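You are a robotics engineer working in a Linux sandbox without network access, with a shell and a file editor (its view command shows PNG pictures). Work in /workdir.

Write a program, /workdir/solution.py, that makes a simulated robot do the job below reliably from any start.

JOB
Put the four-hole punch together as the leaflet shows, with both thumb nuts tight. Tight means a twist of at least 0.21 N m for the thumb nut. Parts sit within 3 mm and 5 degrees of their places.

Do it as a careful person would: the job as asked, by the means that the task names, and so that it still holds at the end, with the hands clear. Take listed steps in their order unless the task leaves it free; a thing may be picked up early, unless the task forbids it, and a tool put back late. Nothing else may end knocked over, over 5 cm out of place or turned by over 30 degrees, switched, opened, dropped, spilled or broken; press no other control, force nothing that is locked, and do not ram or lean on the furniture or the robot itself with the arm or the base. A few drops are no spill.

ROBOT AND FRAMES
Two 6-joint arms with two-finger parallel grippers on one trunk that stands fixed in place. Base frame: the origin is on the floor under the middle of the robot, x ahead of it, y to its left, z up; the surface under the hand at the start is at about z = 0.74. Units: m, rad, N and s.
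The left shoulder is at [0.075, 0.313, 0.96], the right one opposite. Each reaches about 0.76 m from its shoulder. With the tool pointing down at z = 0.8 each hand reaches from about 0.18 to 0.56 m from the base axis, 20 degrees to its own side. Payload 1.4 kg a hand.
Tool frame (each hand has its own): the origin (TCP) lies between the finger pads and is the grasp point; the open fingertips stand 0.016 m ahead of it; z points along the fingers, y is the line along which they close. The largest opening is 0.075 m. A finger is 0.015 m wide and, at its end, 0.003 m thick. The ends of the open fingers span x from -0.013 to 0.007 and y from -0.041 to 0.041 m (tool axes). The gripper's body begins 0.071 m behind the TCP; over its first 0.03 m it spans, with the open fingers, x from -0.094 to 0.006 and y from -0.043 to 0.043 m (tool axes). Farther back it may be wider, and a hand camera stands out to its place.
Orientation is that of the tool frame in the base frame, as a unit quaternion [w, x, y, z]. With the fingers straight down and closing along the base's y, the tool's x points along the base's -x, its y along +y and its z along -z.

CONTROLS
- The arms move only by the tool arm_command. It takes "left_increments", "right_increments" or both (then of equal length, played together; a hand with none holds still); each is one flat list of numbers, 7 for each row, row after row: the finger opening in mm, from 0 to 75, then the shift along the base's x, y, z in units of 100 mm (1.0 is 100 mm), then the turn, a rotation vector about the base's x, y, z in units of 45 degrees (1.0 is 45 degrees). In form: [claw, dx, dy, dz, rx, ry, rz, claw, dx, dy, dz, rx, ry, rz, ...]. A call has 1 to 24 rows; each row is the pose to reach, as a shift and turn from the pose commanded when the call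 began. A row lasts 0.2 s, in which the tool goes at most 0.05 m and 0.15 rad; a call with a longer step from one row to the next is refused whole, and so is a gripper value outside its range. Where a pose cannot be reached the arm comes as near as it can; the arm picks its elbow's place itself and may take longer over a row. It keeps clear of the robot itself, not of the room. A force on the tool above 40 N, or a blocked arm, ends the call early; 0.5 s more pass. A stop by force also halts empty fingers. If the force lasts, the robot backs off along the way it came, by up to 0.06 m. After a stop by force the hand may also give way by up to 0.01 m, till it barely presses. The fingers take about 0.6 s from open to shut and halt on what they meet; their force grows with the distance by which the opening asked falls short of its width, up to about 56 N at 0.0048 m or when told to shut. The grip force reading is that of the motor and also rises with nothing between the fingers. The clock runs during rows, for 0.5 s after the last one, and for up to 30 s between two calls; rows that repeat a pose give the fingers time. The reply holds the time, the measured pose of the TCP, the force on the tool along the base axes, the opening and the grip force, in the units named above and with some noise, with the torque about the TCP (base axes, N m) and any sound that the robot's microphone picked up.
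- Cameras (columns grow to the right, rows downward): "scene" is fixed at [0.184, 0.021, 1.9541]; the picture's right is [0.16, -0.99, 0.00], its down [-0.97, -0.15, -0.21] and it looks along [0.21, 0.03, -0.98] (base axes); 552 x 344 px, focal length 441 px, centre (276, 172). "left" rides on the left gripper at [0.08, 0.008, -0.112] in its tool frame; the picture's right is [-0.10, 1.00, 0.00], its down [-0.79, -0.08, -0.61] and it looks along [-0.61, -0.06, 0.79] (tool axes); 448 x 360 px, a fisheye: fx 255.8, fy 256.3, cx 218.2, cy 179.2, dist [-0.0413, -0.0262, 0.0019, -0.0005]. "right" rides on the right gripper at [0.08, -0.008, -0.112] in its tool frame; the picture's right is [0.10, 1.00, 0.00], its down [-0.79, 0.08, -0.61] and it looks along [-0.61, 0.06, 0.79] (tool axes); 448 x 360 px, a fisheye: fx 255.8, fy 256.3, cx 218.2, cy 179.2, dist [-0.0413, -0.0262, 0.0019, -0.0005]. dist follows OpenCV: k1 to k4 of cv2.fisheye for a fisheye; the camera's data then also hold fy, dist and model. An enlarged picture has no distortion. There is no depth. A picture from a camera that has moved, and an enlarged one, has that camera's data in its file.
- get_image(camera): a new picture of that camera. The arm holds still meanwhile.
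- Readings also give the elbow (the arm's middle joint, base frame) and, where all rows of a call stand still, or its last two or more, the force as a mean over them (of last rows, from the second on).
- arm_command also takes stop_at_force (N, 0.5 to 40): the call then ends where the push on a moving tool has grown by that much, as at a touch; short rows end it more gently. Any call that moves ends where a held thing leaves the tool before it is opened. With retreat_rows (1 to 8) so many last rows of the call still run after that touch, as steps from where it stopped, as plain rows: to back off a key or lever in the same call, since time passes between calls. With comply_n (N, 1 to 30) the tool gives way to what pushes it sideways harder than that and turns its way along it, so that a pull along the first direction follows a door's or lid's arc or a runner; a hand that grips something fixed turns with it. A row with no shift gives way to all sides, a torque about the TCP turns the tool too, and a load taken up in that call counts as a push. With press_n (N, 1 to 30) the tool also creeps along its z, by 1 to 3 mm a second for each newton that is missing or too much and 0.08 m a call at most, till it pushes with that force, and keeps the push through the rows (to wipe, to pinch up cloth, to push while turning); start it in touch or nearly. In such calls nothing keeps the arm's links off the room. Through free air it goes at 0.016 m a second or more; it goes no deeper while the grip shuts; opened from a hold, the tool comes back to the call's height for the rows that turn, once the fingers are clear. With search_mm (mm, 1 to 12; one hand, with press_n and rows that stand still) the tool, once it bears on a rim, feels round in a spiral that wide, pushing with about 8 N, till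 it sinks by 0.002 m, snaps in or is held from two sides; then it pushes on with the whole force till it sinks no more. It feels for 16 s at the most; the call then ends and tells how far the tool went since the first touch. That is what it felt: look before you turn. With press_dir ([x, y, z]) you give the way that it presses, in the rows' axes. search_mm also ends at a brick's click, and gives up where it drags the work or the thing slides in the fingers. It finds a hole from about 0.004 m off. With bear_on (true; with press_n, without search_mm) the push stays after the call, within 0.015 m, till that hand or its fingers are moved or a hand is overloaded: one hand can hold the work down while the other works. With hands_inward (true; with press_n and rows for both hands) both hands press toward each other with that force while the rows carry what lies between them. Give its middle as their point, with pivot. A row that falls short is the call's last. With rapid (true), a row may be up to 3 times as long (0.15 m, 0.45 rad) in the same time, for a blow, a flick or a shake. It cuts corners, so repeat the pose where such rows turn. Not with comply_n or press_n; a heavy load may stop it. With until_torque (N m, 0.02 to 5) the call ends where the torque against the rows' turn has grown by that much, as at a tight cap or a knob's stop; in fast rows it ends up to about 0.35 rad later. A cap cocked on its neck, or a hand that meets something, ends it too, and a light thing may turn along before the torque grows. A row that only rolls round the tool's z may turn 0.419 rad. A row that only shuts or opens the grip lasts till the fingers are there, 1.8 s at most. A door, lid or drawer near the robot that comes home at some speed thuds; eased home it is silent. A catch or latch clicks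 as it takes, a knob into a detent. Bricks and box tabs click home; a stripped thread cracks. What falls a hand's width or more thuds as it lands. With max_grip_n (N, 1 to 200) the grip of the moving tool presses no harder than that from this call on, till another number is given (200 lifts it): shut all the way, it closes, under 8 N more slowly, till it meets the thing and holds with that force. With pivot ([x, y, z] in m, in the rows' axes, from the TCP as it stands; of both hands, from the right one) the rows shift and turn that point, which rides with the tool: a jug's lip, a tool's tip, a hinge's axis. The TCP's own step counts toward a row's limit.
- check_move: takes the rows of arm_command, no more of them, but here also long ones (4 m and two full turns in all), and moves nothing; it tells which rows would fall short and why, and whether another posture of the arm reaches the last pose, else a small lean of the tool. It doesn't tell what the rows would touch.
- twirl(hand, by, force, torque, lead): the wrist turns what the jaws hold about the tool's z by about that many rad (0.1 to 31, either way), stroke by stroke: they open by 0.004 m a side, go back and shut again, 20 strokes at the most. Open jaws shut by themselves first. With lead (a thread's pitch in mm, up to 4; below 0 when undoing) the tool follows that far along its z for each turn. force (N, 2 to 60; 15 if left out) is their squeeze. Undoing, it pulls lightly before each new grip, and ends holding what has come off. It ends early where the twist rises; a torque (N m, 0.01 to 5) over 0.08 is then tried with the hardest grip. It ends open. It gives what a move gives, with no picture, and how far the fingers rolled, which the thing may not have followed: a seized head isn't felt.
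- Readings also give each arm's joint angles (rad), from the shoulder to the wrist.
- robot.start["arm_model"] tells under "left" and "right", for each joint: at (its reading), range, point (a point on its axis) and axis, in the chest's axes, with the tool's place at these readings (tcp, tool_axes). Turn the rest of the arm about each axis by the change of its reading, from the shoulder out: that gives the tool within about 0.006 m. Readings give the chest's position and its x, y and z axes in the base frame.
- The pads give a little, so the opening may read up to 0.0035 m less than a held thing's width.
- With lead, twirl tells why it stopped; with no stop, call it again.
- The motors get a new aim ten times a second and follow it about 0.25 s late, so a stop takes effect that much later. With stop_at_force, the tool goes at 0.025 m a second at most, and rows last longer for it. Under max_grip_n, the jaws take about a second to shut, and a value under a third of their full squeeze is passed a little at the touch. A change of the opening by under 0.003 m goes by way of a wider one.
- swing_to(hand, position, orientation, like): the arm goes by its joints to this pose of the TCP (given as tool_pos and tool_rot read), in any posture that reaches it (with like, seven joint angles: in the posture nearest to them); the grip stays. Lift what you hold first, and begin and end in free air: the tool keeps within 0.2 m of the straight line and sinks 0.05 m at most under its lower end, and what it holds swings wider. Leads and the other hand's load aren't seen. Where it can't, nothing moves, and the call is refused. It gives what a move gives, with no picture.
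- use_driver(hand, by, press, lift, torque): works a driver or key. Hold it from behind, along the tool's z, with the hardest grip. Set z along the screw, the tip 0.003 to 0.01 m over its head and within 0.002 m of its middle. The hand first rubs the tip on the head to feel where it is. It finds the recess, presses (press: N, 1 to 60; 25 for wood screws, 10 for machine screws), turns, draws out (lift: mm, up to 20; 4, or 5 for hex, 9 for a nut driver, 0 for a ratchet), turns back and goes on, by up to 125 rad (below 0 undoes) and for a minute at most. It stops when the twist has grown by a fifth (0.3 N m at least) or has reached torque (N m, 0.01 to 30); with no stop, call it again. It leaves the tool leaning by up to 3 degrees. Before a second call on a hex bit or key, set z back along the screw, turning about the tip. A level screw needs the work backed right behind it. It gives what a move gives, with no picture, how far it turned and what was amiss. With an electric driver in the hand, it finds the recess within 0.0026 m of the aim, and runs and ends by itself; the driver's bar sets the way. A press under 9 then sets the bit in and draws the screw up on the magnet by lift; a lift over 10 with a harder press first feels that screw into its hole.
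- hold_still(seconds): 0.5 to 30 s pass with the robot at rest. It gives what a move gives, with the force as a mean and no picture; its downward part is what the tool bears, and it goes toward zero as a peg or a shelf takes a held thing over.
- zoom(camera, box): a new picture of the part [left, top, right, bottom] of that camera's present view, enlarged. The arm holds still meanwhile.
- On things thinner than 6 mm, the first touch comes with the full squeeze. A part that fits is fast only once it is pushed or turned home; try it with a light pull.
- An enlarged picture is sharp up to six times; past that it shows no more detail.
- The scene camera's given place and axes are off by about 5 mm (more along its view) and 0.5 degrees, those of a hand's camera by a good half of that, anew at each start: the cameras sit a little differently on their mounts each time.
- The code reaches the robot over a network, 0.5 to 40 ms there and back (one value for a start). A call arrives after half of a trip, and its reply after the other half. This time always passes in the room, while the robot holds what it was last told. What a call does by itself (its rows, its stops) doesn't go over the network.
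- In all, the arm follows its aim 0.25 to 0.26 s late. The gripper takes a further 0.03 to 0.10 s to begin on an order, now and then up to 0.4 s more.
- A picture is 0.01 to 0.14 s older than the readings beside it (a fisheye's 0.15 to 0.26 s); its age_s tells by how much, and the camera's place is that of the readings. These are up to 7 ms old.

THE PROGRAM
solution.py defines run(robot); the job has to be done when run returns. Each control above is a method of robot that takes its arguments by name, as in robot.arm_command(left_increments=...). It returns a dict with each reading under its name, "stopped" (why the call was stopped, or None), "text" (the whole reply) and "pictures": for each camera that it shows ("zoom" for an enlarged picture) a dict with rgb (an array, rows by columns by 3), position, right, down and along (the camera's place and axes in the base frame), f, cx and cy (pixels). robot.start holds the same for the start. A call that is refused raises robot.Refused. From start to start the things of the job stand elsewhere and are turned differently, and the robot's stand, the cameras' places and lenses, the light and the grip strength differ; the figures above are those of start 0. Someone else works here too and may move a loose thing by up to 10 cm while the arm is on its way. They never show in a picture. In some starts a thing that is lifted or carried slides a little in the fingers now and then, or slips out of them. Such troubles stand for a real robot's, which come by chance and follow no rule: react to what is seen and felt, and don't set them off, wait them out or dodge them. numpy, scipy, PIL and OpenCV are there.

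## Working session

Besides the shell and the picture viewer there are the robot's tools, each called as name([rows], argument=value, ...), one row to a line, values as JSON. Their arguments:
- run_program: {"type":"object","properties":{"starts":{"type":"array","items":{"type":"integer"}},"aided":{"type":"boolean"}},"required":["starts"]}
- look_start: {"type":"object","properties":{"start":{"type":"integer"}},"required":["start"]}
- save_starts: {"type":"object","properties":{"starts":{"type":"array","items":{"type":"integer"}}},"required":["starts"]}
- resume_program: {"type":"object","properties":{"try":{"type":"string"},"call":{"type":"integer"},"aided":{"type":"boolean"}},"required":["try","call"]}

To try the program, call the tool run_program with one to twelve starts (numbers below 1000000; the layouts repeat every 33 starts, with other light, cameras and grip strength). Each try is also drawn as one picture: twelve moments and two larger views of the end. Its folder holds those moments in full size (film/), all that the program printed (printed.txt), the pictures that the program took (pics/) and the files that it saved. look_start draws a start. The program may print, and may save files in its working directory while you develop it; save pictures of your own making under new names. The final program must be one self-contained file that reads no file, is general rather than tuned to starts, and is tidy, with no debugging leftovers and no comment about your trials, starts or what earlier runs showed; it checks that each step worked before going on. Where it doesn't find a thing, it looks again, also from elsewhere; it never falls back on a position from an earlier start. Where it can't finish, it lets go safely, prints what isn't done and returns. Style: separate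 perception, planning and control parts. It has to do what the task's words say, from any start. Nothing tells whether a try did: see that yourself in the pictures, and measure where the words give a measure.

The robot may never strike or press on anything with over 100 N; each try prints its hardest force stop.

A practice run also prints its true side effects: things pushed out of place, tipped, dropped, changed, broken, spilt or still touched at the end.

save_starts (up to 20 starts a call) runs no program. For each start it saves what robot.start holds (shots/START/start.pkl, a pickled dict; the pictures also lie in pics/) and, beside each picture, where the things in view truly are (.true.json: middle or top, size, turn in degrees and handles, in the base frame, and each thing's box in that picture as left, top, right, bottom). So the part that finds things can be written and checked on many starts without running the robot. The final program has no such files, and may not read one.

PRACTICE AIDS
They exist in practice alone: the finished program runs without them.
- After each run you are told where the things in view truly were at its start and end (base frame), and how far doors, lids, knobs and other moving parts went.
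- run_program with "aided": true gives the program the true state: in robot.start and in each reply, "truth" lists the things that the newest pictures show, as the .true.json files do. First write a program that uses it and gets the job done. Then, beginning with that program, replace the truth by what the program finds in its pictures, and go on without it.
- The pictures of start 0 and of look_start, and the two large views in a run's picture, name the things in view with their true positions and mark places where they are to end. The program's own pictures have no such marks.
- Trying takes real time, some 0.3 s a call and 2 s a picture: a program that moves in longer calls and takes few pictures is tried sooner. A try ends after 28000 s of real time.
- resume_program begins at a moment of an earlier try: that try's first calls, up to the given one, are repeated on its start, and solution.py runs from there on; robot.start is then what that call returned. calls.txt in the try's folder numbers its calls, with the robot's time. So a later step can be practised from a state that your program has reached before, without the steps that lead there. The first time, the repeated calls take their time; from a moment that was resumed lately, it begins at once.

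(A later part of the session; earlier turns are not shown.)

```bash
cd /workdir; cat src/e_scene.py
```

```text
from d_calib import *  #DBG


# =============================================================================
# Perception: finding the things on the table
# =============================================================================

# The spread of a pose that is known to lie flat at its height.
LEVEL = np.array([1e-4, 1e-4, 0.05, 0.01, 0.01, 1e-5])


class Chart:
    """A grid over the table, seen from above: rows run along x, columns along y."""

    CORNER, SIZE = np.array([0.10, -0.80]), np.array([0.76, 1.60])

    def __init__(self, cell):
        self.cell = cell
        self.shape = tuple(np.round(self.SIZE / cell).astype(int))

    def point(self, index):
        """The x and y of a cell given by its flat index."""
        return self.CORNER + np.stack(np.unravel_index(index, self.shape), -1) * self.cell

    def pixels(self, points):
        return ((np.asarray(points)[..., :2] - self.CORNER) / self.cell)[..., ::-1]

    def disc(self, radius):
        steps = np.arange(-int(radius / self.cell), int(radius / self.cell) + 1) * self.cell
        return (np.hypot(*np.meshgrid(steps, steps)) <= radius).astype(np.uint8)

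    def votes(self, sheets, height):
        """How many pictures show each material in each cell of the level plane at that height."""
        plane = np.array([[0, self.cell, self.CORNER[0]], [self.cell, 0, self.CORNER[1]],
                          [0, 0, TABLE + height], [0, 0, 1]])
        one_vote = np.eye(8, dtype=np.uint8).view(np.uint64)[:, 0]
        total = np.zeros(self.shape, np.uint64)
        for sheet in sheets:
            warp = sheet.lens @ inverse(sheet.shot.tool @ sheet.shot.model.mount)[:3] @ plane
            total += one_vote[cv2.warpPerspective(sheet.materials, warp, self.shape[::-1],
                                                  flags=cv2.WARP_INVERSE_MAP | cv2.INTER_NEAREST)]
        return total.view(np.uint8).reshape(self.shape + (8,)).astype(np.float32)

    def shares(self, sheets, height, doubt=0.01):
        """The share of the pictures that show each material, less where there are few."""
        votes = self.votes(sheets, height)
        return votes / (votes[..., BARE:].sum(2, keepdims=True) + doubt)

    def match(self, share, box, yaws):
        """The level pose at which a rectangle is best filled by a share, and best stands out."""
        steps = np.arange(-0.21, 0.2101, self.cell)
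        best = (-np.inf, None)
        near_robot = int((0.2 - self.CORNER[0]) / self.cell)
        for yaw in yaws:
            local = grid(steps, steps) @ about(2, yaw)[:2, :2]
            outside = (np.abs(local - box[:2].mean(1)) - np.diff(box[:2])[:, 0] / 2).max(1)
            inner, rim = outside < 0, (outside >= 0) & (outside < 14 * MM)
            kernel = np.float32(inner / inner.sum() - 0.7 * rim / rim.sum()).reshape(len(steps), -1)
            response = cv2.filter2D(share, -1, kernel, borderType=cv2.BORDER_REPLICATE)
            response[:near_robot] = 0
            if response.max() > best[0]:
                best = (response.max(), on_table(*self.point(response.argmax()), yaw))
        return best


class Relief:
    """The height of all things over the table, widened by each of a few clearances."""

    CLEARANCES = np.array([0, 2, 4, 6, 10, 14, 20]) * MM

    def __init__(self, things):
        self.chart = Chart(2 * MM)
        heights = np.full(self.chart.shape, TABLE, np.float32)
        pieces = [(piece[:, 2].max() + (3 * MM if thing.kind.small and not thing.seated else 0), piece)
                  for thing in things for piece in thing.pieces]
        for top, piece in sorted(pieces, key=lambda pair: pair[0]):
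            paint_hull(heights, self.chart.pixels(piece), float(top))
        self.layers = np.array([cv2.dilate(heights, self.chart.disc(c + 1e-6)).ravel() for c in self.CLEARANCES])

    def depths(self, poses, points):
        """For each layer and pose, how far the deepest of the points lies under the relief."""
        x, y, z = np.moveaxis(np.float32(poses[:, :3, :3]) @ np.float32(points.T) + np.float32(poses[:, :3, 3:]), 1, 0)
        rows, columns = (np.clip((values - low) / self.chart.cell + 0.5, 0, size - 1).astype(np.int32)
                         for values, low, size in zip((x, y), self.chart.CORNER, self.chart.shape))
        cells = rows * self.chart.shape[1] + columns
        return np.array([(layer[cells] - z).max(1) for layer in self.layers])

    def room(self, model, tools, opening):
        """The clearance around the hand at each tool pose; below zero where it would touch."""
        fingers = self.depths(tools, Gripper.finger_skin(opening)) < -1.2 * MM
        body = self.depths(tools, Gripper.body_skin(model.mount)) < -4 * MM
        return np.r_[-MM, self.CLEARANCES][(fingers[:-2] & body[2:]).sum(0)]

    def blocks_view(self, model, tools, height):
        """Whether something hides the grasp point of each tool pose from the camera, raised by a height."""
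        eyes = raised(tools @ model.mount, height)[:, :3, 3]
        parts = np.linspace(0.15, 1, 12)[:, None, None]
        points = (parts * eyes + (1 - parts) * tools[:, :3, 3]).reshape(-1, 3)
        return (self.depths(shift(points), np.zeros((1, 3)))[2] > 0).reshape(len(parts), -1).any(0)


@dataclass
class Sheet:
    """The materials in one picture, less those that known things account for."""

    shot: Shot
    lens: np.ndarray
    materials: np.ndarray


def sheets_of(shots, known=()):
    return [Sheet(shot, np.array([[view.focal, 0, view.centre[0]], [0, view.focal, view.centre[1]], [0, 0, 1]]),
                  view.unexplained(known)) for shot in shots for view in shot.views()]


def align_wrist(model, shots):
    """Find the wrist's offsets roughly: those at which the pictures agree best on the coloured things."""
    chart, sheets = Chart(7 * MM), sheets_of(shots)

    def agreement(offsets):
        model.errors = model.USUAL.copy()
        model.errors[3:6] = offsets
        model.errors[9:12] -= model.miss_in_middle(model.errors)
        votes = chart.votes(sheets, 12 * MM)
        coloured = votes[..., BLUE:STEEL]
        return (coloured * (coloured - 1)).sum() / (1 + ((votes[..., BARE:].sum(2) - 1) * coloured.sum(2)).sum())

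    best = np.zeros(3)
    for joint, step, count in ((0, 0.03, 7), (1, 0.02, 5), (2, 0.02, 5), (0, 0.012, 3), (1, 0.01, 2), (2, 0.01, 2)):
        best = max(best + np.outer(np.arange(-count, count + 1) * step, np.eye(3)[joint]), key=agreement)
    agreement(best)


def spot_large(shots, kind, known, materials=(), heights=(0,), within=None):
    """A rough place for a bar or a rack by its colour; None if there is no such patch.

    It may show other materials too, lie at one of several heights, and have to lie within a mask.
    """
    chart, box, sheets = Chart(6 * MM), kind.shape.boxes[0], sheets_of(shots, known)
    matches = []
    for height in heights:
        share = chart.shares(sheets, height + 0.7 * box[2, 1], 0.3)[..., [kind.materials[0], *materials]].sum(2)
        if within is not None:
            share *= cv2.resize(np.uint8(within), chart.shape[::-1])
        for thing in known:
            if thing.kind.materials[0] == kind.materials[0]:
                paint_hull(share, chart.pixels(thing.pieces[0]), 0)
        matches.append(chart.match(share, box, np.radians(np.arange(-90, 90, 3))))
    score, place = max(matches, key=lambda match: match[0])
    log('spot', kind.name, '%.2f' % score, place[:2, 3] * 1e3, '%.0f' % np.degrees(yaw_of(place)))  #DBG
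    return Thing(kind, place) if score > 0.3 else None


def end_for_end(thing):
    """The pose of a bar turned round within its own outline."""
    middle = shift(thing.shape.middle)
    return thing.place @ middle @ pose(about(2, np.pi)) @ inverse(middle)


def sight(shots, things, reach, swing=0.0):
    """Find bars and racks by their edges in each shot that shows enough of them."""
    sightings = []
    for shot in shots:
        for thing in things:
            views = [view.crop(thing.bounds, reach + 0.2 * swing) for view in shot.views() if view.takes_in(thing)]
            others = [other for other in things if other is not thing]
            if sum(Trace.of(view, thing.shape, thing.place, others).lengths.sum() for view in views) > 350:
                fit = locate(views, thing.shape, thing.place, [0.02] * 3 + [reach] * 3, reach, others, swing)
                if fit.share > 0.45:
                    sightings.append(Sighting.of(shot.model, shot.posture, thing, views[0].camera, fit))
    return sightings


def best_reading(shots, choices, others=()):
    """Of several things that fill one outline, the one whose holes the pictures show."""
    scores = np.zeros(len(choices))
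    nudges = grid([0], [0], [0], *[[-1.5 * MM, 0, 1.5 * MM]] * 2, [0])
    for view in views_of(shots):
        view = view.crop(choices[0].bounds, 5 * MM)
        for index, thing in enumerate(choices):
            holes = Shape(rims=thing.shape.rims / MM)
            length = Trace.of(view, holes, thing.place, others).lengths.sum()
            if length > 20:
                scores[index] += length * (edge_scores([view], holes, thing.place, nudges, MM, others).max() - 0.3)
    log('reading', [t.kind.name for t in choices], scores)  #DBG
    return choices[scores.argmax()]


def right_way_round(shots, thing, kinds, others):
    ways = [Thing(kind, place) for kind in kinds for place in (thing.place, end_for_end(thing))]
    return best_reading(shots, ways, others)


def find_bars(models, shots, known):
    """Find the four bars, and calibrate the arms by them."""
    bars = []
    for kind in (BASE, BED, HANDLE, GUIDE):
        bars += filter(None, [spot_large(shots, kind, known + bars)])
    calibrate(models, sight(shots, bars, 18 * MM, 0.04))
    for bar in bars:
        if not bar.kind.reversible:
            bar.place = right_way_round(shots, bar, [bar.kind], [other for other in bars if other is not bar]).place
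    calibrate(models, sight(shots, bars, 5 * MM))
    return bars


def resting(thing, others):
    """The pose in which a thing, let fall straight down, lies lowest on the table and the others."""
    middle = thing.middle
    level = shift(middle) @ pose(rotation_onto(thing.place[:3, 2], UP)) @ shift(-middle) @ thing.place
    leans = np.zeros((1, 3)) if thing.kind.small else grid(np.arange(-3, 4) * 0.1, np.arange(-30, 31) * 0.01, [0])
    places = shift(middle) @ pose(turn(leans @ level[:3, :3].T)) @ shift(-middle) @ level
    depths = Relief(others).depths(places, thing.shape.skin)[1]
    best = (depths + 10 * MM * np.abs(leans[:, 0])).argmin()
    return raised(places[best], depths[best])


def find_bar(shots, kind, known, within):
    """Find one bar, which may lie on other things, with arms that are calibrated; None if it isn't seen."""
    bar = spot_large(shots, kind, known, heights=np.arange(4) * 20 * MM, within=within)
    if bar is None:
        return None
    views = best_views(shots, bar.middle, 0.22, 6)
    fits = [locate(views, bar.shape, bar.place, LEVEL, 12 * MM, known, 0.04)]
    for reach in (12 * MM, 5 * MM):
        fits.append(locate(views, bar.shape, resting(bar, known), [0.1, 0.05, 0.05, 0.01, 0.01, 0.005], reach, known,
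                           3 * reach, level=reach > 5 * MM))
        bar.place = fits[-1].place
    fit = max(fits, key=lambda fit: fit.share + 0.05 * (fit is fits[0]))
    log('bar fits', ['%.2f' % f.share for f in fits], fit.place[:3, 3] * 1e3); show('bar', views[:3], [Thing(kind, fit.place)])  #DBG
    if fit.share < 0.3:
        return None
    bar.place = fit.place
    return bar if kind.reversible else right_way_round(shots, bar, [kind], known)


def find_punch(shots, punch, others, within):
    """The motion that the base, first in the punch, has made with the parts on it; None if it isn't seen."""
    base = punch[0]
    seen = spot_large(shots, BASE, others, [part.kind.materials[0] for part in punch[1:] if not part.kind.small],
                      within=within)
    views, fits = best_views(shots, (seen or base).middle, 0.25, 6), []
    turned = [] if seen is None else sorted((seen.place, end_for_end(seen)),
                                            key=lambda place: -place[:3, 0] @ base.place[:3, 0])
    for place in [base.place] + turned[:1]:
        parts = [Thing(part.kind, place @ inverse(base.place) @ part.place) for part in punch[1:]]
        fits.append(locate(views, base.shape, place, LEVEL, 15 * MM, others + parts, 0.04))
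    fit = max(fits, key=lambda fit: fit.share)
    log('punch fits', ['%.2f' % f.share for f in fits], twist_between(base.place, fit.place) * 1e3)  #DBG
    return fit.place @ inverse(base.place) if fit.share > 0.3 else None


def find_racks(shots, known):
    racks = []
    while len(racks) < 2 and (rack := spot_large(shots, DIE_RACK, known + racks)):
        views = best_views(shots, rack.middle, 0.15, 6)
        rack.place = refine(views, Shape([PLATE]), rack.place, LEVEL, 6 * MM, known).place
        racks.append(right_way_round(shots, rack, (DIE_RACK, PIN_RACK), known))
    return racks


def find_leaflet(shots, known):
    """Find the leaflet by the red bars in its lowest row of pictures, then by its lines."""
    chart = Chart(6 * MM)
    share = np.ascontiguousarray(chart.shares(sheets_of(shots, known), 47 * MM, 0.5)[..., RED])
    score, place = chart.match(share, np.array([[16, 38], [-177, 85]]) * MM, np.radians(np.arange(-30, 31, 3)))
    views = best_views(shots, carry(place, [0.04, 0, 0.07]), 0.35, 5, known)
    fit = locate(views, LEAFLET.shape, place @ LEAFLET_LEAN, LEVEL, 70 * MM, known, 0.15)
    log('leaflet %.2f %.2f' % (score, fit.share), place[:2, 3] * 1e3, fit.place[:2, 3] * 1e3, '%.0f' % np.degrees(yaw_of(fit.place)))  #DBG
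    return Thing(LEAFLET, fit.place) if fit.share > 0.35 else None


def bare_table(shots):
    """A mask, on the finest chart, of where the table top is."""
    chart = Chart(8 * MM)
    bare = np.uint8(chart.shares(sheets_of(shots), 0, 0.5)[..., BARE] > 0.6)
    _, labels, sizes, _ = cv2.connectedComponentsWithStats(cv2.morphologyEx(bare, cv2.MORPH_OPEN, chart.disc(16 * MM)))
    top = np.zeros(Chart(2 * MM).shape, np.uint8)
    paint_hull(top, 4 * np.argwhere(labels == 1 + sizes[1:, cv2.CC_STAT_AREA].argmax())[:, ::-1], 1)
    return top > 0


def best_views(shots, point, radius, count, others=()):
    """The views that show a point in the most detail, cropped to a radius around it."""
    around = point + grid(*[[-8 * MM, 8 * MM]] * 2, [0])
    ranked = []
    for view in views_of(shots):
        if view.local(point)[2] > 0.05 and view.shows(view.project(around)).all():
            hidden = np.zeros(len(around), bool)
            for other in others:
                if np.linalg.norm(other.middle - point) < 0.25:
                    hidden |= other.hides(around, view.eye)
            size = np.linalg.norm(point - view.eye) / view.focal
            ranked.append((size * (1 + 2 * hidden.mean()), len(ranked), view))
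    return [view.crop([point], radius) for _, _, view in sorted(ranked)[:count]]


# -- small parts ----------------------------------------------------------------

# How much each material at a pixel speaks for a piece of a small part; bright steel mirrors what is near.
LOOKS_MIRROR = np.array([0, 0, 0, -0.1, -0.1, -0.05, 0.6, 0])
LOOKS_STEEL = np.array([0, -0.1, 0, -0.5, -0.5, -0.3, 1, 0.1])
LOOKS_BLACK = np.array([0, -0.8, 0.4, -1, -1, -1, 0.4, 1])
LOOKS_BRASS = np.array([0, -1, -1, 1, -1, -0.3, -0.7, -0.3])
LOOKS_WIRE = np.array([0, -0.3, -0.5, 1, -0.5, 0, -0.3, 0])
LOOKS = {DIE: (LOOKS_MIRROR, LOOKS_STEEL), COLLAR: (LOOKS_BLACK,), NUT: (LOOKS_BRASS, LOOKS_BRASS),
         SPRING: (LOOKS_WIRE,), PIN: (LOOKS_MIRROR, LOOKS_BLACK)}
CLEAR_EVIDENCE = {DIE: 220, COLLAR: 450, NUT: 700, SPRING: 250, PIN: 200}


def tipped_axes(kind):
    """Directions in which the axis of a small part can point when it leans or lies."""
    tilts = {PIN: (30, 45, 58, 70, 82, 110), DIE: (22, 90, 110), NUT: (20, 125)}.get(kind, (22, 90))
    axes = []
    for tilt in np.radians(tilts):
        count = round((36 if kind is PIN else 14) * np.sin(tilt))
        axes += [about(2, yaw) @ about(1, tilt) @ UP for yaw in np.arange(count) * 2 * np.pi / count]
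    return axes


@dataclass
class Guess:
    """A small part that may rest on a floor, the evidence for it, and by how many pixels each view disagrees."""

    thing: Thing
    floor: float
    evidence: float
    colour: float
    edges: float
    nudges: list

    @property
    def plausible(self):
        return self.evidence > 85 and self.edges > (0.17 if self.thing.kind is SPRING else 0.3)

    @property
    def clear(self):
        return self.evidence > CLEAR_EVIDENCE[self.thing.kind] and self.edges > 0.5


class Inspection:
    """Weighs what a few views show at one spot against the known kinds of small part."""

    STEP = 1.2 * MM
    OFFSETS = grid(*[np.arange(-8, 9)] * 2)

    def __init__(self, views, others):
        self.views = views
        self.others = [other for other in others if any(view.takes_in(other) for view in views)]
        self.materials = [view.unexplained(self.others) for view in views]

    def maps(self, view, materials, thing):
        """For each offset across a view: the area of fitting colour and the length of fitting edge.

        Beside each stands the most that it could be; all are in millimetres.
        """
        size = view.pixel_size(thing.middle)
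        step, pieces = self.STEP / size, thing.pieces
        corner = view.project(thing.middle) - 32 * step
        canvas = np.zeros((65, 65), np.uint8)
        for index in np.argsort([-np.linalg.norm(piece.mean(0) - view.eye) for piece in pieces]):
            paint_hull(canvas, (view.project(pieces[index]) - corner) / step, int(index) + 1)
        rows, columns = np.nonzero(cv2.erode(canvas, np.ones((2, 2), np.uint8)))
        looks = np.array(LOOKS[thing.kind])[canvas[rows, columns] - 1] * (self.STEP / MM) ** 2
        moves = self.OFFSETS[:, None] * step
        pixels = np.float32(corner + (np.c_[columns, rows] - 0.5) * step) + np.float32(moves)
        seen = cv2.remap(materials, pixels, None, cv2.INTER_NEAREST, borderValue=HIDDEN)
        trace = Trace.of(view, thing.shape, thing.place, self.others).thinned(120)
        edges = trace.support(trace.pixels + moves, self.STEP) if len(trace.points) else 0 * moves[:, 0, 0]
        return np.stack(np.broadcast_arrays(looks[np.arange(len(rows)), seen].sum(1), looks.max(1).sum(),
                                            edges * size / MM, trace.lengths.sum() * size / MM), -1)

    def weigh(self, thing, floor, shifts):
        """The best of some shifts for a thing; each view may be off by a little."""
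        weight = 1.0 if thing.kind is SPRING else 4.0
        lowest = thing.corners[:, 2].min() + shifts[:, 2] - floor
        total = -1500 * np.maximum(lowest, 0) - 50000 * np.maximum(-lowest - 1.5 * MM, 0)
        choices = []
        for view, materials in zip(self.views, self.materials):
            maps = self.maps(view, materials, thing)
            step = self.STEP / view.pixel_size(thing.middle)
            moves = (view.project(thing.middle + shifts) - view.project(thing.middle)) / step
            nudges = self.OFFSETS - moves[:, None]
            scores = maps @ [1, 0, weight, -0.33 * weight] - 12 * np.square(nudges).sum(2)
            total += scores.max(1) / len(self.views)
            choices.append((maps[scores.argmax(1)], nudges[np.arange(len(shifts)), scores.argmax(1)] * step))
        best = total.argmax()
        colour, area, edges, length = sum(maps[best] for maps, _ in choices) + 1e-9
        return Guess(Thing(thing.kind, shift(shifts[best]) @ thing.place), floor, total[best], colour / area,
                     edges / length, [nudges[best] for _, nudges in choices])

    def polish(self, guess, tilt):
        """Fit a guess to the edges; the tilt is how freely its axis may turn."""
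        thing = guess.thing
        views = [view.nudged(nudge) for view, nudge in zip(self.views, guess.nudges)]
        fit = refine(views, thing.shape, thing.place, [tilt] * 3 + [0.002, 0.002, 0.001], 1.5 * MM, self.others)
        return self.weigh(Thing(thing.kind, fit.place), guess.floor, np.zeros((1, 3)))

    def with_axis(self, kind, axis, point):
        """The best guess for a part that rests with its bulk near a point; None if that is too high or low."""
        bottom, top = kind.shape.cylinders[-1, 2:4]
        place = pose(rotation_onto(UP, axis), point) @ shift([0, 0, -(bottom + top) / 2])
        tops = [top for other in self.others for top in other.tops_under(point) if top > TABLE + 8 * MM]
        steps, guesses = np.arange(-3, 4) * 2 * MM, []
        for floor in [TABLE] + tops:
            clear = carry(place, kind.shape.corners)[:, 2].min() - floor
            if (abs(axis[2]) > 0.99 and floor == TABLE) or -10 * MM < clear < 15 * MM:
                guesses.append(self.weigh(Thing(kind, raised(place, -clear)), floor,
                                          grid(steps, steps, np.arange(3) * 2.5 * MM)))
        return max(guesses, key=lambda guess: guess.evidence, default=None)

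    def propped(self, thing):
        """Whether a part that leans has something to lean on."""
        if abs(thing.place[2, 2]) < 0.35:
            return True
        return any(other.contains(thing.corners, 4 * MM).any() for other in self.others)

    def identify(self, point, kinds):
        """The most likely small part near a point; None if nothing fits."""
        standing = [self.with_axis(kind, axis, point) for kind in kinds
                    for axis in ([UP] if kind.reversible else [UP, -UP])]
        guesses = [self.polish(guess, 0.01) for guess in standing if guess]
        best = max(guesses, key=lambda guess: guess.evidence, default=None)
        if best and best.edges > 0.15 and best.evidence > -20 and not best.clear:
            tipped = [self.with_axis(kind, axis, point) for kind in kinds for axis in tipped_axes(kind)]
            for guess in sorted(filter(None, tipped), key=lambda guess: -guess.evidence)[:4]:
                guess = self.polish(self.polish(guess, 0.15), 0.15)
                guess.evidence -= 15 if self.propped(guess.thing) else 150
                guesses.append(guess)
        self.ranking = sorted(guesses, key=lambda guess: -guess.evidence)  #DBG
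        best = max(guesses, key=lambda guess: guess.evidence, default=None)
        return best if best and best.plausible else None


def blobs(shots, known):
    """Points where the pictures agree on a small patch that nothing known accounts for.

    Each comes with its clearness and the kinds of part that have its colour, the clearest first.
    """
    chart, sheets, found = Chart(3 * MM), sheets_of(shots, known), []
    heights = np.array([6, 12, 17, 23, 31, 43, 50, 61]) * MM
    palettes = ((STEEL, (DIE, COLLAR)), (BLACK, (COLLAR, PIN, DIE)), (YELLOW, (NUT, SPRING)))
    core, ring = chart.disc(6.5 * MM), chart.disc(27 * MM) - np.pad(chart.disc(18 * MM), 3)
    kernel = np.float32(np.pad(core, 7) / core.sum() - 1.6 * ring / ring.sum())
    layers = [chart.shares(sheets, height, 1.0) for height in heights]
    for material, kinds in palettes:
        stack = np.array([cv2.filter2D(layer[..., material], -1, kernel) for layer in layers])
        response = stack.max(0)
        for index in np.flatnonzero((response > 0.2) & (response == cv2.dilate(response, chart.disc(12 * MM)))):
            height = heights[stack.reshape(len(heights), -1)[:, index].argmax()]
            found.append((response.flat[index], np.r_[chart.point(index), TABLE + height], kinds))
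    return sorted(found, key=lambda blob: -blob[0])


def find_small_parts(shots, known, wanted, within):
    """The small parts that the shots show within a mask, besides the known things; wanted counts them by kind."""
    guesses, open_kinds, misses = [], dict(wanted), 0
    solid = [thing for thing in known if thing.kind not in (DIE_RACK, PIN_RACK)]
    for clearness, point, kinds in blobs(shots, known):
        kinds, parts = [kind for kind in kinds if open_kinds.get(kind)], [guess.thing for guess in guesses]
        column, row = Chart(2 * MM).pixels(point).astype(int)
        if not (kinds and within[row, column]) or any(part.contains(point[None], 5 * MM)[0] for part in parts) or any(
                thing.contains(point[None], 0)[0] for thing in solid):
            continue
        views = best_views(shots, point, 55 * MM, 4, known + parts)
        inspection = Inspection(views, known + parts)
        guess = inspection.identify(point, kinds) if len(views) > 1 else None
        if len(views) > 1: log('blob %.2f' % clearness, (point - TABLE * UP) * 1e3, len(views), 'OK' if guess else '--', ' | '.join('%s t%.0f %.0f c%.2f e%.2f' % (g.thing.kind.name, np.degrees(g.thing.tilt), g.evidence, g.colour, g.edges) for g in inspection.ranking[:3]))  #DBG
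        if guess:
            guesses.append(guess)
            open_kinds[guess.thing.kind] -= guess.evidence > 0.6 * CLEAR_EVIDENCE[guess.thing.kind]
        misses += guess is None
        if misses > 40:
            break
    guesses.sort(key=lambda guess: -guess.evidence)
    return [guess.thing for kind, count in wanted.items()
            for guess in [guess for guess in guesses if guess.thing.kind is kind][:count]]
```

```bash
cd /workdir; cat src/e_vclose.py src/f_plan.py
```

```text
from e_scene import *  #DBG


# =============================================================================
# Perception: close looks
# =============================================================================

def with_new_axis(thing, fitted):
    """The pose of a small part moved onto a fitted one, without spinning it about its axis."""
    axis, fitted = thing.place[:3, 2], Thing(thing.kind, fitted)
    rotation = rotation_onto(axis, fitted.place[:3, 2])
    return shift(fitted.bulk) @ pose(rotation) @ shift(-thing.bulk) @ thing.place


def small_part_closely(views, thing, others):
    """The pose of a loose small part, as the last of some close views shows it; None if it isn't there."""
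    inspection = Inspection(views, others)
    freedom = 0.15 if abs(thing.place[2, 2]) < 0.99 else 0.01
    guess = inspection.with_axis(thing.kind, thing.place[:3, 2], thing.bulk)
    guess = guess and inspection.polish(guess, freedom)
    if guess: log(' close %.0f c%.2f e%.2f' % (guess.evidence, guess.colour, guess.edges), np.array(guess.nudges).ravel())  #DBG
    if not (guess and guess.clear):
        guess = inspection.identify(thing.bulk, [thing.kind])
        if guess and np.linalg.norm(guess.thing.bulk - thing.bulk) > 5 * MM:
            guess = inspection.identify(guess.thing.bulk, [thing.kind])
        log(' identify', ' | '.join('t%.0f %.0f c%.2f e%.2f' % (np.degrees(g.thing.tilt), g.evidence, g.colour, g.edges) for g in inspection.ranking[:3]))  #DBG
    if guess is None:
        return None
    fit = refine(views[-1:], thing.shape, guess.thing.place, [0.01] * 3 + [0.003, 0.003, 0.001], 2 * MM, others)
    log(' fit %.2f' % fit.share, twist_between(guess.thing.place, fit.place) * 1e3)  #DBG
    return with_new_axis(thing, fit.place)


def bar_closely(views, thing, others):
    """The pose of a loose bar, followed from view to view; None if it isn't there."""
    place, lean = thing.place, 0.01 if thing.tilt < 0.02 else 0.04
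    for view, reach in zip(views, (10 * MM, 3 * MM)):
        fit = locate([view], thing.shape, place, [lean, lean, 0.03, reach, reach, 0.003], reach, others, 3 * reach)
        log(' bar %.2f %.0f' % (fit.share, fit.length * 1e3), twist_between(place, fit.place) * 1e3)  #DBG
        if fit.share < 0.55:
            return None
        place = fit.place
    return place


def pose_in_hand(shot, held):
    """Fit a held part, expected at a pose in the tool frame; it may have slid and swung between the pads."""
    hand = Gripper.finger_pieces(shot.opening + 2 * MM) + Gripper.BODY.pieces[:1]
    views = [View(picture, shot.model.mount, hand=hand) for picture in shot.pictures]
    fit = locate(views, held.shape, held.place, [0.01, 0.05, 0.02, 0.003, 0.001, 0.003], 4 * MM, level=False)
    if fit.share < 0.75:
        slides = np.arange(-6, 7) * 2 * MM
        swings = np.arange(-6, 7) * (0.09 if held.kind.small else 0.025)
        twists = grid([0], swings, [0], slides, [0], slides)
        centred = shift(held.bulk) @ pose(turn(twists[:, :3]), twists[:, 3:]) @ shift(-held.bulk) @ held.place
        scores = edge_scores(views, held.shape, held.place, twist_between(held.place, centred), 2 * MM)
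        scores *= 1 - 0.1 * np.square(twists / np.abs(twists).max(0).clip(MM)).sum(1)
        fits = [refine(views, held.shape, place, [0.01, 0.15, 0.02, 0.004, 0.001, 0.004], 2 * MM)
                for place in centred[np.argsort(-scores)[:8]]]
        best = max(fits, key=lambda other: other.share)
        log(' in hand wide %.2f -> %.2f' % (fit.share, best.share), twist_between(held.place, best.place) * 1e3)  #DBG
        fit = best if best.share > fit.share + 0.1 else fit
    show('held', views, [Thing(held.kind, fit.place)], '%.2f' % fit.share)  #DBG
    return fit
from e_scene import *  #DBG


# =============================================================================
# Planning: room for the hand, grasps, moves and routes
# =============================================================================

OPEN = 75 * MM
HOVER = 45 * MM


def strain(model, tools):
    """A cost for how near each tool pose takes the arm to its limits."""
    posture = model.posture(tools)
    spare = np.minimum(posture - model.kinematics.low, model.kinematics.high - posture) - 0.03
    spare[..., 2] = np.minimum(spare[..., 2], (posture[..., 2] - 0.1) / 4)
    return np.where((spare > 0).all(-1), (0.1 / np.maximum(spare, 0.004)).sum(-1) ** 1.5 / 3, np.inf)


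def rate(model, relief, tools, kind):
    """The cost of gripping or letting go of a part at each tool pose; infinite where that can't be done."""
    flat = tools.reshape(-1, 4, 4)
    costs = np.full(len(flat), np.inf)
    some = np.flatnonzero(flat[:, 2, 2] < -0.15)
    if len(some):
        costs[some] = strain(model, flat[some]) + 0.3 * strain(model, raised(flat[some], HOVER))
    some = np.flatnonzero(np.isfinite(costs))
    for first in range(0, len(some), 300):
        batch = some[first:first + 300]
        room = relief.room(model, flat[batch], kind.width + 4 * MM)
        costs[batch] += np.interp(room / MM, [0, 2, 4, 6, 10], [12, 4, 1.5, 0.6, 0], left=np.inf)
        costs[batch] += 6 * relief.blocks_view(model, flat[batch], HOVER)
    return costs.reshape(tools.shape[:-2])


def awkwardness(tools, ratings, kind):
    """A cost for fitting a part with a leaning hand, and for having little room to turn a nut."""
    lean = angle_between(tools[..., :3, 2], -UP)
    if kind is not NUT:
        return (lean / 0.3) ** 2
    share = np.isfinite(ratings).mean(1, keepdims=True)
    return np.where(lean < 0.3, (lean / 0.1) ** 2 + 40 * (0.55 - share).clip(0), np.inf)


def opening_for(model, relief, tool, kind):
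    """An opening that shares the room at a tool pose between the fingers' insides and outsides."""
    return min(OPEN, kind.width + 5 * MM + max(0, relief.room(model, tool[None], kind.width + 4 * MM)[0]))


@cache
def symmetries(kind):
    """The motions that leave a part looking the same."""
    middle = shift(kind.shape.middle)
    if not kind.small:
        return middle @ pose(about(2, np.pi * np.arange(1 + kind.reversible))) @ inverse(middle)
    spins = pose(about(2, np.radians(np.arange(0, 360, 12))))
    flip = middle @ pose(about(0, np.pi)) @ inverse(middle)
    return np.concatenate([spins, flip @ spins]) if kind.reversible else spins


SLANT_STEP = np.radians(7.5)


@cache
def grasps(kind):
    """Tool poses in a part's frame, in the order of their slant about the closing line, and a cost for each."""
    count = 7 if not kind.small else 12 if kind.reversible else 24
    poses, costs = [], []
    offsets = [0] if kind.small else np.array([0, -15, 15, -30, 30]) * MM
    for yaw, offset in itertools.product([0] if kind.small else [0, np.pi], offsets):
        for slant in np.arange(-count, count + 1) * SLANT_STEP:
            rotation = tool_rotation(yaw, slant)
            sine, cosine = abs(np.sin(slant)), abs(np.cos(slant))
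            pad = 16 * MM - (5.5 - 6.5 * cosine) / sine * MM if kind.small and sine > 0.75 else 9 * MM
            corners = (np.array([(-7 * MM, 0, 16 * MM - pad), (6 * MM, 0, 16 * MM - pad)]) @ rotation.T)[:, 2]
            upright = abs(slant) < np.pi / 2 + 0.01
            height = kind.grip - corners.min() if upright else kind.shape.height - 2.5 * MM - corners.max()
            poses.append(pose(rotation, [offset, kind.shape.middle[1], height]) @ shift([0, 0, -pad]))
            costs.append(min(slant ** 2, 1.5) + (offset / (12 * MM)) ** 2)
    return np.array(poses), np.array(costs)


@dataclass
class Station:
    """A pose at which a part is taken up or put down, and by how much it may lean when let go."""

    place: np.ndarray
    slack: float = 0.0
    final: bool = False


@dataclass
class Move:
    """One arm takes a part up at a tool pose and brings it to a station."""

    model: ArmModel
    tool: np.ndarray
    station: Station
    cost: float


@dataclass
class Stroke:
    """One arm draws a part along with its fingertips, from a tool pose and by a way."""

    model: ArmModel
    tool: np.ndarray
    way: np.ndarray
    cost: float


class Planner:
    """Finds the cheapest way to bring a part to one of its places, by way of the table if need be."""

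    RELAY_COST = 5.0

    def __init__(self, models, thing, others, bare):
        self.models, self.thing, self.kind = models, thing, thing.kind
        self.relief = Relief(others)
        self.bare = bare
        self.grasps, self.grasp_costs = grasps(self.kind)
        self._ratings = {}

    def tools(self, station):
        return station.place @ symmetries(self.kind)[:, None] @ self.grasps

    def ratings(self, station):
        """The cost for each arm, symmetry and grasp at a station."""
        key = station.place.tobytes()
        if key not in self._ratings:
            tools = self.tools(station)
            self._ratings[key] = np.array([rate(model, self.relief, tools, self.kind) for model in self.models])
            if station.final:
                self._ratings[key] = 2 * self._ratings[key] + awkwardness(tools, self._ratings[key], self.kind)
        return self._ratings[key]

    def taking(self, station):
        return self.ratings(station).min(1) + self.grasp_costs

    def leaving(self, station):
        costs = self.ratings(station).min(1)
        steps = np.arange(-int(station.slack / SLANT_STEP), int(station.slack / SLANT_STEP) + 1)
        return ndimage.grey_erosion(costs, structure=-2.0 * steps[None] ** 2, mode="nearest")

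    def free_spots(self, radius, most):
        """Well spread points on the bare table, around the middle, with that much free room."""
        chart = self.relief.chart
        taken = (self.relief.layers[0].reshape(chart.shape) > TABLE + MM) | ~self.bare
        room = cv2.distanceTransform(np.uint8(~taken), cv2.DIST_L2, 3).ravel() * chart.cell
        cells = np.flatnonzero(room > radius)
        points = chart.point(cells)
        merit = np.minimum(room[cells], radius + 30 * MM) - 0.12 * np.linalg.norm(points - [0.35, 0], axis=1)
        spots = []
        while len(spots) < most and np.isfinite(merit).any():
            spots.append(points[merit.argmax()])
            merit[np.linalg.norm(points - spots[-1], axis=1) < 70 * MM] = -np.inf
        return spots

    def standing_relays(self):
        slack = {PIN: 0, SPRING: SLANT_STEP}.get(self.kind, 2 * SLANT_STEP)
        return [Station(on_table(*spot, 0), slack + 1e-6) for spot in self.free_spots(35 * MM, 24)]

    def lying_relays(self):
        lean = pose(about(1, np.radians(82 if self.kind is PIN else 90))) @ shift(-self.kind.shape.middle)
        lean = raised(lean, -carry(lean, self.kind.shape.corners)[:, 2].min())
        return [Station(on_table(*spot, yaw) @ lean, 3 * SLANT_STEP + 1e-6)
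                for spot in self.free_spots(55 * MM, 6) for yaw in np.arange(6) * np.pi / 3]

    def bar_relays(self):
        places = on_table(*grid(np.arange(0.24, 0.6, 0.015), np.arange(-0.3, 0.31, 0.03),
                                np.radians(np.arange(0, 180 if self.kind.reversible else 360, 15))).T)
        skin = self.kind.shape.skin[self.kind.shape.skin[:, 2] == 0]
        places = places[self.relief.depths(places, skin)[4] < MM]
        ends = self.relief.chart.pixels(rotate(places[:, None], self.kind.shape.bounds) + places[:, None, :3, 3])
        ends = np.clip(ends.round().astype(int), 0, np.array(self.bare.shape[::-1]) - 1)
        places = places[self.bare[ends[..., 1], ends[..., 0]].all(1)]
        return [Station(place) for place in places[::1 + len(places) // 120]]

    def cheapest(self, goals, relays):
        start = Station(self.thing.place)
        stations = relays + goals
        taking = np.array([self.taking(station) for station in [start] + relays])
        leaving = np.array([self.leaving(station) for station in stations])
        moves = (taking[:, None] + leaving[None]).min((2, 3))
        to_go = np.r_[np.full(len(relays), np.inf), np.zeros(len(goals))]
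        for _ in range(3):
            to_go[:len(relays)] = (moves[1:] + to_go).min(1) + self.RELAY_COST * (3 if self.kind is PIN else 1)
        best = (moves[0] + to_go).argmin()
        arm, grasp = np.unravel_index((taking[0] + leaving[best]).argmin(), leaving[best].shape)
        tool = self.tools(start)[self.ratings(start)[arm, :, grasp].argmin(), grasp]
        return Move(self.models[arm], tool, stations[best], moves[0, best] + to_go[best])

    def first_move(self, goals):
        """The first move on the cheapest way to a goal; None if there is no way."""
        relays = []
        move = self.cheapest(goals, relays)
        for more, tolerable in self.relay_choices():
            if move.cost > tolerable and np.isfinite(self.taking(Station(self.thing.place))).any():
                relays += more()
                move = self.cheapest(goals, relays)
        return move if np.isfinite(move.cost) else None

    def relay_choices(self):
        """Ways to put the part down in between, each with the cost from which it is worth a thought."""
        return ((self.standing_relays, 12), (self.lying_relays, 40)) if self.kind.small else ((self.bar_relays, 14),)

    def way_out(self, model, held):
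        """The handiest station on the table for a part that is held at a pose in the tool frame."""
        for more, _ in self.relay_choices():
            stations = more()
            costs = [setting_down(model, self.relief, held, station)[0] + 0.1 * rank * self.kind.small
                     for rank, station in enumerate(stations)]
            if np.isfinite(costs).any():
                return stations[np.argmin(costs)]
        return None

    def rakes(self, yaw):
        """Tool poses from which the shut fingertips draw the part away from a yaw, and a cost for each.

        The tips either reach behind the part, or dip into its top.
        """
        middle, corners, ahead = self.thing.middle, self.thing.corners, about(2, yaw)[:, 0]
        pitches, rolls = np.radians(grid(np.arange(0, 61, 5), [-90, -70, -45, 0, 45, 70, 90])).T
        rotations = tool_rotation(yaw, pitches) @ about(2, rolls)
        fingers = rotate(rotations[:, None], Gripper.finger_skin(0))
        tips = fingers[np.arange(len(fingers)), fingers[..., 2].argmin(1)]
        top = np.r_[middle[:2], corners[:, 2].max()]
        sunk = min(9 * MM, np.ptp(corners[:, 2]) - 3.5 * MM)
        beyond = ((corners - middle) @ ahead).max() + 5 * MM + sunk * np.tan(pitches)
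        points = np.vstack([top - sunk * UP + np.outer(beyond, ahead) - tips, top - 3 * MM * UP + 2 * MM * ahead - tips])
        return pose(np.concatenate([rotations] * 2), points), np.r_[pitches, pitches + 8]

    def raking(self):
        """A stroke that draws a part which no grasp reaches to a better place."""
        strokes = []
        for yaw, model in itertools.product(np.radians(np.arange(0, 360, 10)), self.models):
            way = -45 * MM * about(2, yaw)[:, 0]
            after = Station(shift(way) @ self.thing.place)
            tools, costs = self.rakes(yaw)
            costs = costs + strain(model, tools) + strain(model, shift(way) @ tools)
            if np.isinf(costs.min()) or self.relief.depths(after.place[None], self.kind.shape.skin)[0, 0] > 3 * MM:
                continue
            for part in (0, 0.5, 1):
                costs[self.relief.room(model, shift(part * way) @ tools, 0) < 2 * MM] = np.inf
            if np.isfinite(costs.min()):
                strokes.append(Stroke(model, tools[costs.argmin()], way, costs.min() + min(self.taking(after).min(), 60)))
        return min(strokes, key=lambda stroke: stroke.cost, default=None)


def setting_down(model, relief, held, station):
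    """The cost and the best tool pose for putting a part, held at a pose in the tool frame, down at a station."""
    steps = np.arange(-int(station.slack / 0.04), int(station.slack / 0.04) + 1) * 0.04
    hinge = unit(held.place[1, :3])
    leans = pose(turn(np.outer(steps, hinge)))
    places = station.place @ symmetries(held.kind)[:, None] @ leans
    lowest = (places[..., 2, :3] @ held.shape.corners.T).min(-1) + places[..., 2, 3]
    places = raised(places, carry(station.place, held.shape.corners)[:, 2].min() - lowest)
    tools = places @ inverse(held.place)
    costs = rate(model, relief, raised(tools, 5 * MM), held.kind) + 2 * (steps / SLANT_STEP) ** 2
    return costs.min(), tools.reshape(-1, 4, 4)[costs.argmin()]


def roomiest(model, relief, tools, load):
    """Of some tool poses, the first that has the most room for the arm, the hand and its load."""
    hand = relief.room(model, tools, load.kind.width)
    touching = relief.depths(raised(tools @ load.place, 8 * MM), load.shape.skin)[2] > 0
    costs = np.minimum(strain(model, tools), 50) + 100 * touching + 100 * (hand < 0) + 300 * (6 * MM - hand).clip(0)
    return tools[(costs + 0.5 * np.arange(len(tools))).argmin()]


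def spun(tool, point, angles):
    """A pose turned about the upright through a point."""
    return shift(point) @ pose(about(2, angles)) @ shift(-point) @ tool


def widest_stroke(model, relief, tool, point, opening):
    """The first and last angle of the longest clockwise turn that the hand can make about a point."""
    angles = np.radians(np.arange(360, -360, -5))
    tools = spun(tool, point, angles)
    runs, count = ndimage.label((strain(model, tools) < 4) & (relief.room(model, tools, opening) >= 0))
    if not count:
        return 0.0, 0.0
    return angles[runs == 1 + np.bincount(runs)[1:].argmax()][[0, -1]]


def pressing(model, relief, point):
    """The best tool pose for touching a point from above with the tips of the shut fingers."""
    rotations = tool_rotation(*grid(np.radians(np.arange(0, 360, 15)), np.radians([0, 15, 30, 45])).T)
    tools = pose(rotations, point) @ shift([0, 0, -16 * MM])
    costs = strain(model, tools) + (angle_between(tools[:, :3, 2], -UP) / 0.3) ** 2
    costs[relief.room(model, raised(tools, 8 * MM), 0) < 4 * MM] = np.inf
    return tools[costs.argmin()] if np.isfinite(costs.min()) else None


def route(model, relief, start, end, points):
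    """A dense path that takes the points, given in the tool frame, up over everything and down again."""
    first, last = model.posture(start), model.posture(end)
    first[2], last[2] = max(first[2], 0.1), max(last[2], 0.1)
    parts = np.linspace(0, 1, 50)[:, None]
    middle = (first + last) / 2
    tucked = np.r_[middle[0], 0.55, 1.25, 0.9, 0, middle[5]]
    options = []
    for pull in (0, 0.5, 1):
        path = model.from_posture(first + parts * (last - first) + pull * np.sin(np.pi * parts) * (tucked - middle))
        lowest = (path[:, 2, :3] @ points.T).min(1) + path[:, 2, 3]
        need = np.maximum(relief.depths(path, points)[-1] + 22 * MM, TABLE + 70 * MM - lowest).clip(0)
        lift = ndimage.uniform_filter1d(ndimage.maximum_filter1d(need, 15), 9)
        path = raised(path, lift)
        options.append((lift.max() + 0.04 * pull + 0.02 * np.isinf(strain(model, path)).sum(), len(options), path))
    path = min(options)[2]
    return np.concatenate([line(start, path[0]), path, line(path[-1], end)])


def line(start, end):
    return twisted(start, np.linspace(0, 1, 11)[1:, None] * twist_between(start, end))
```

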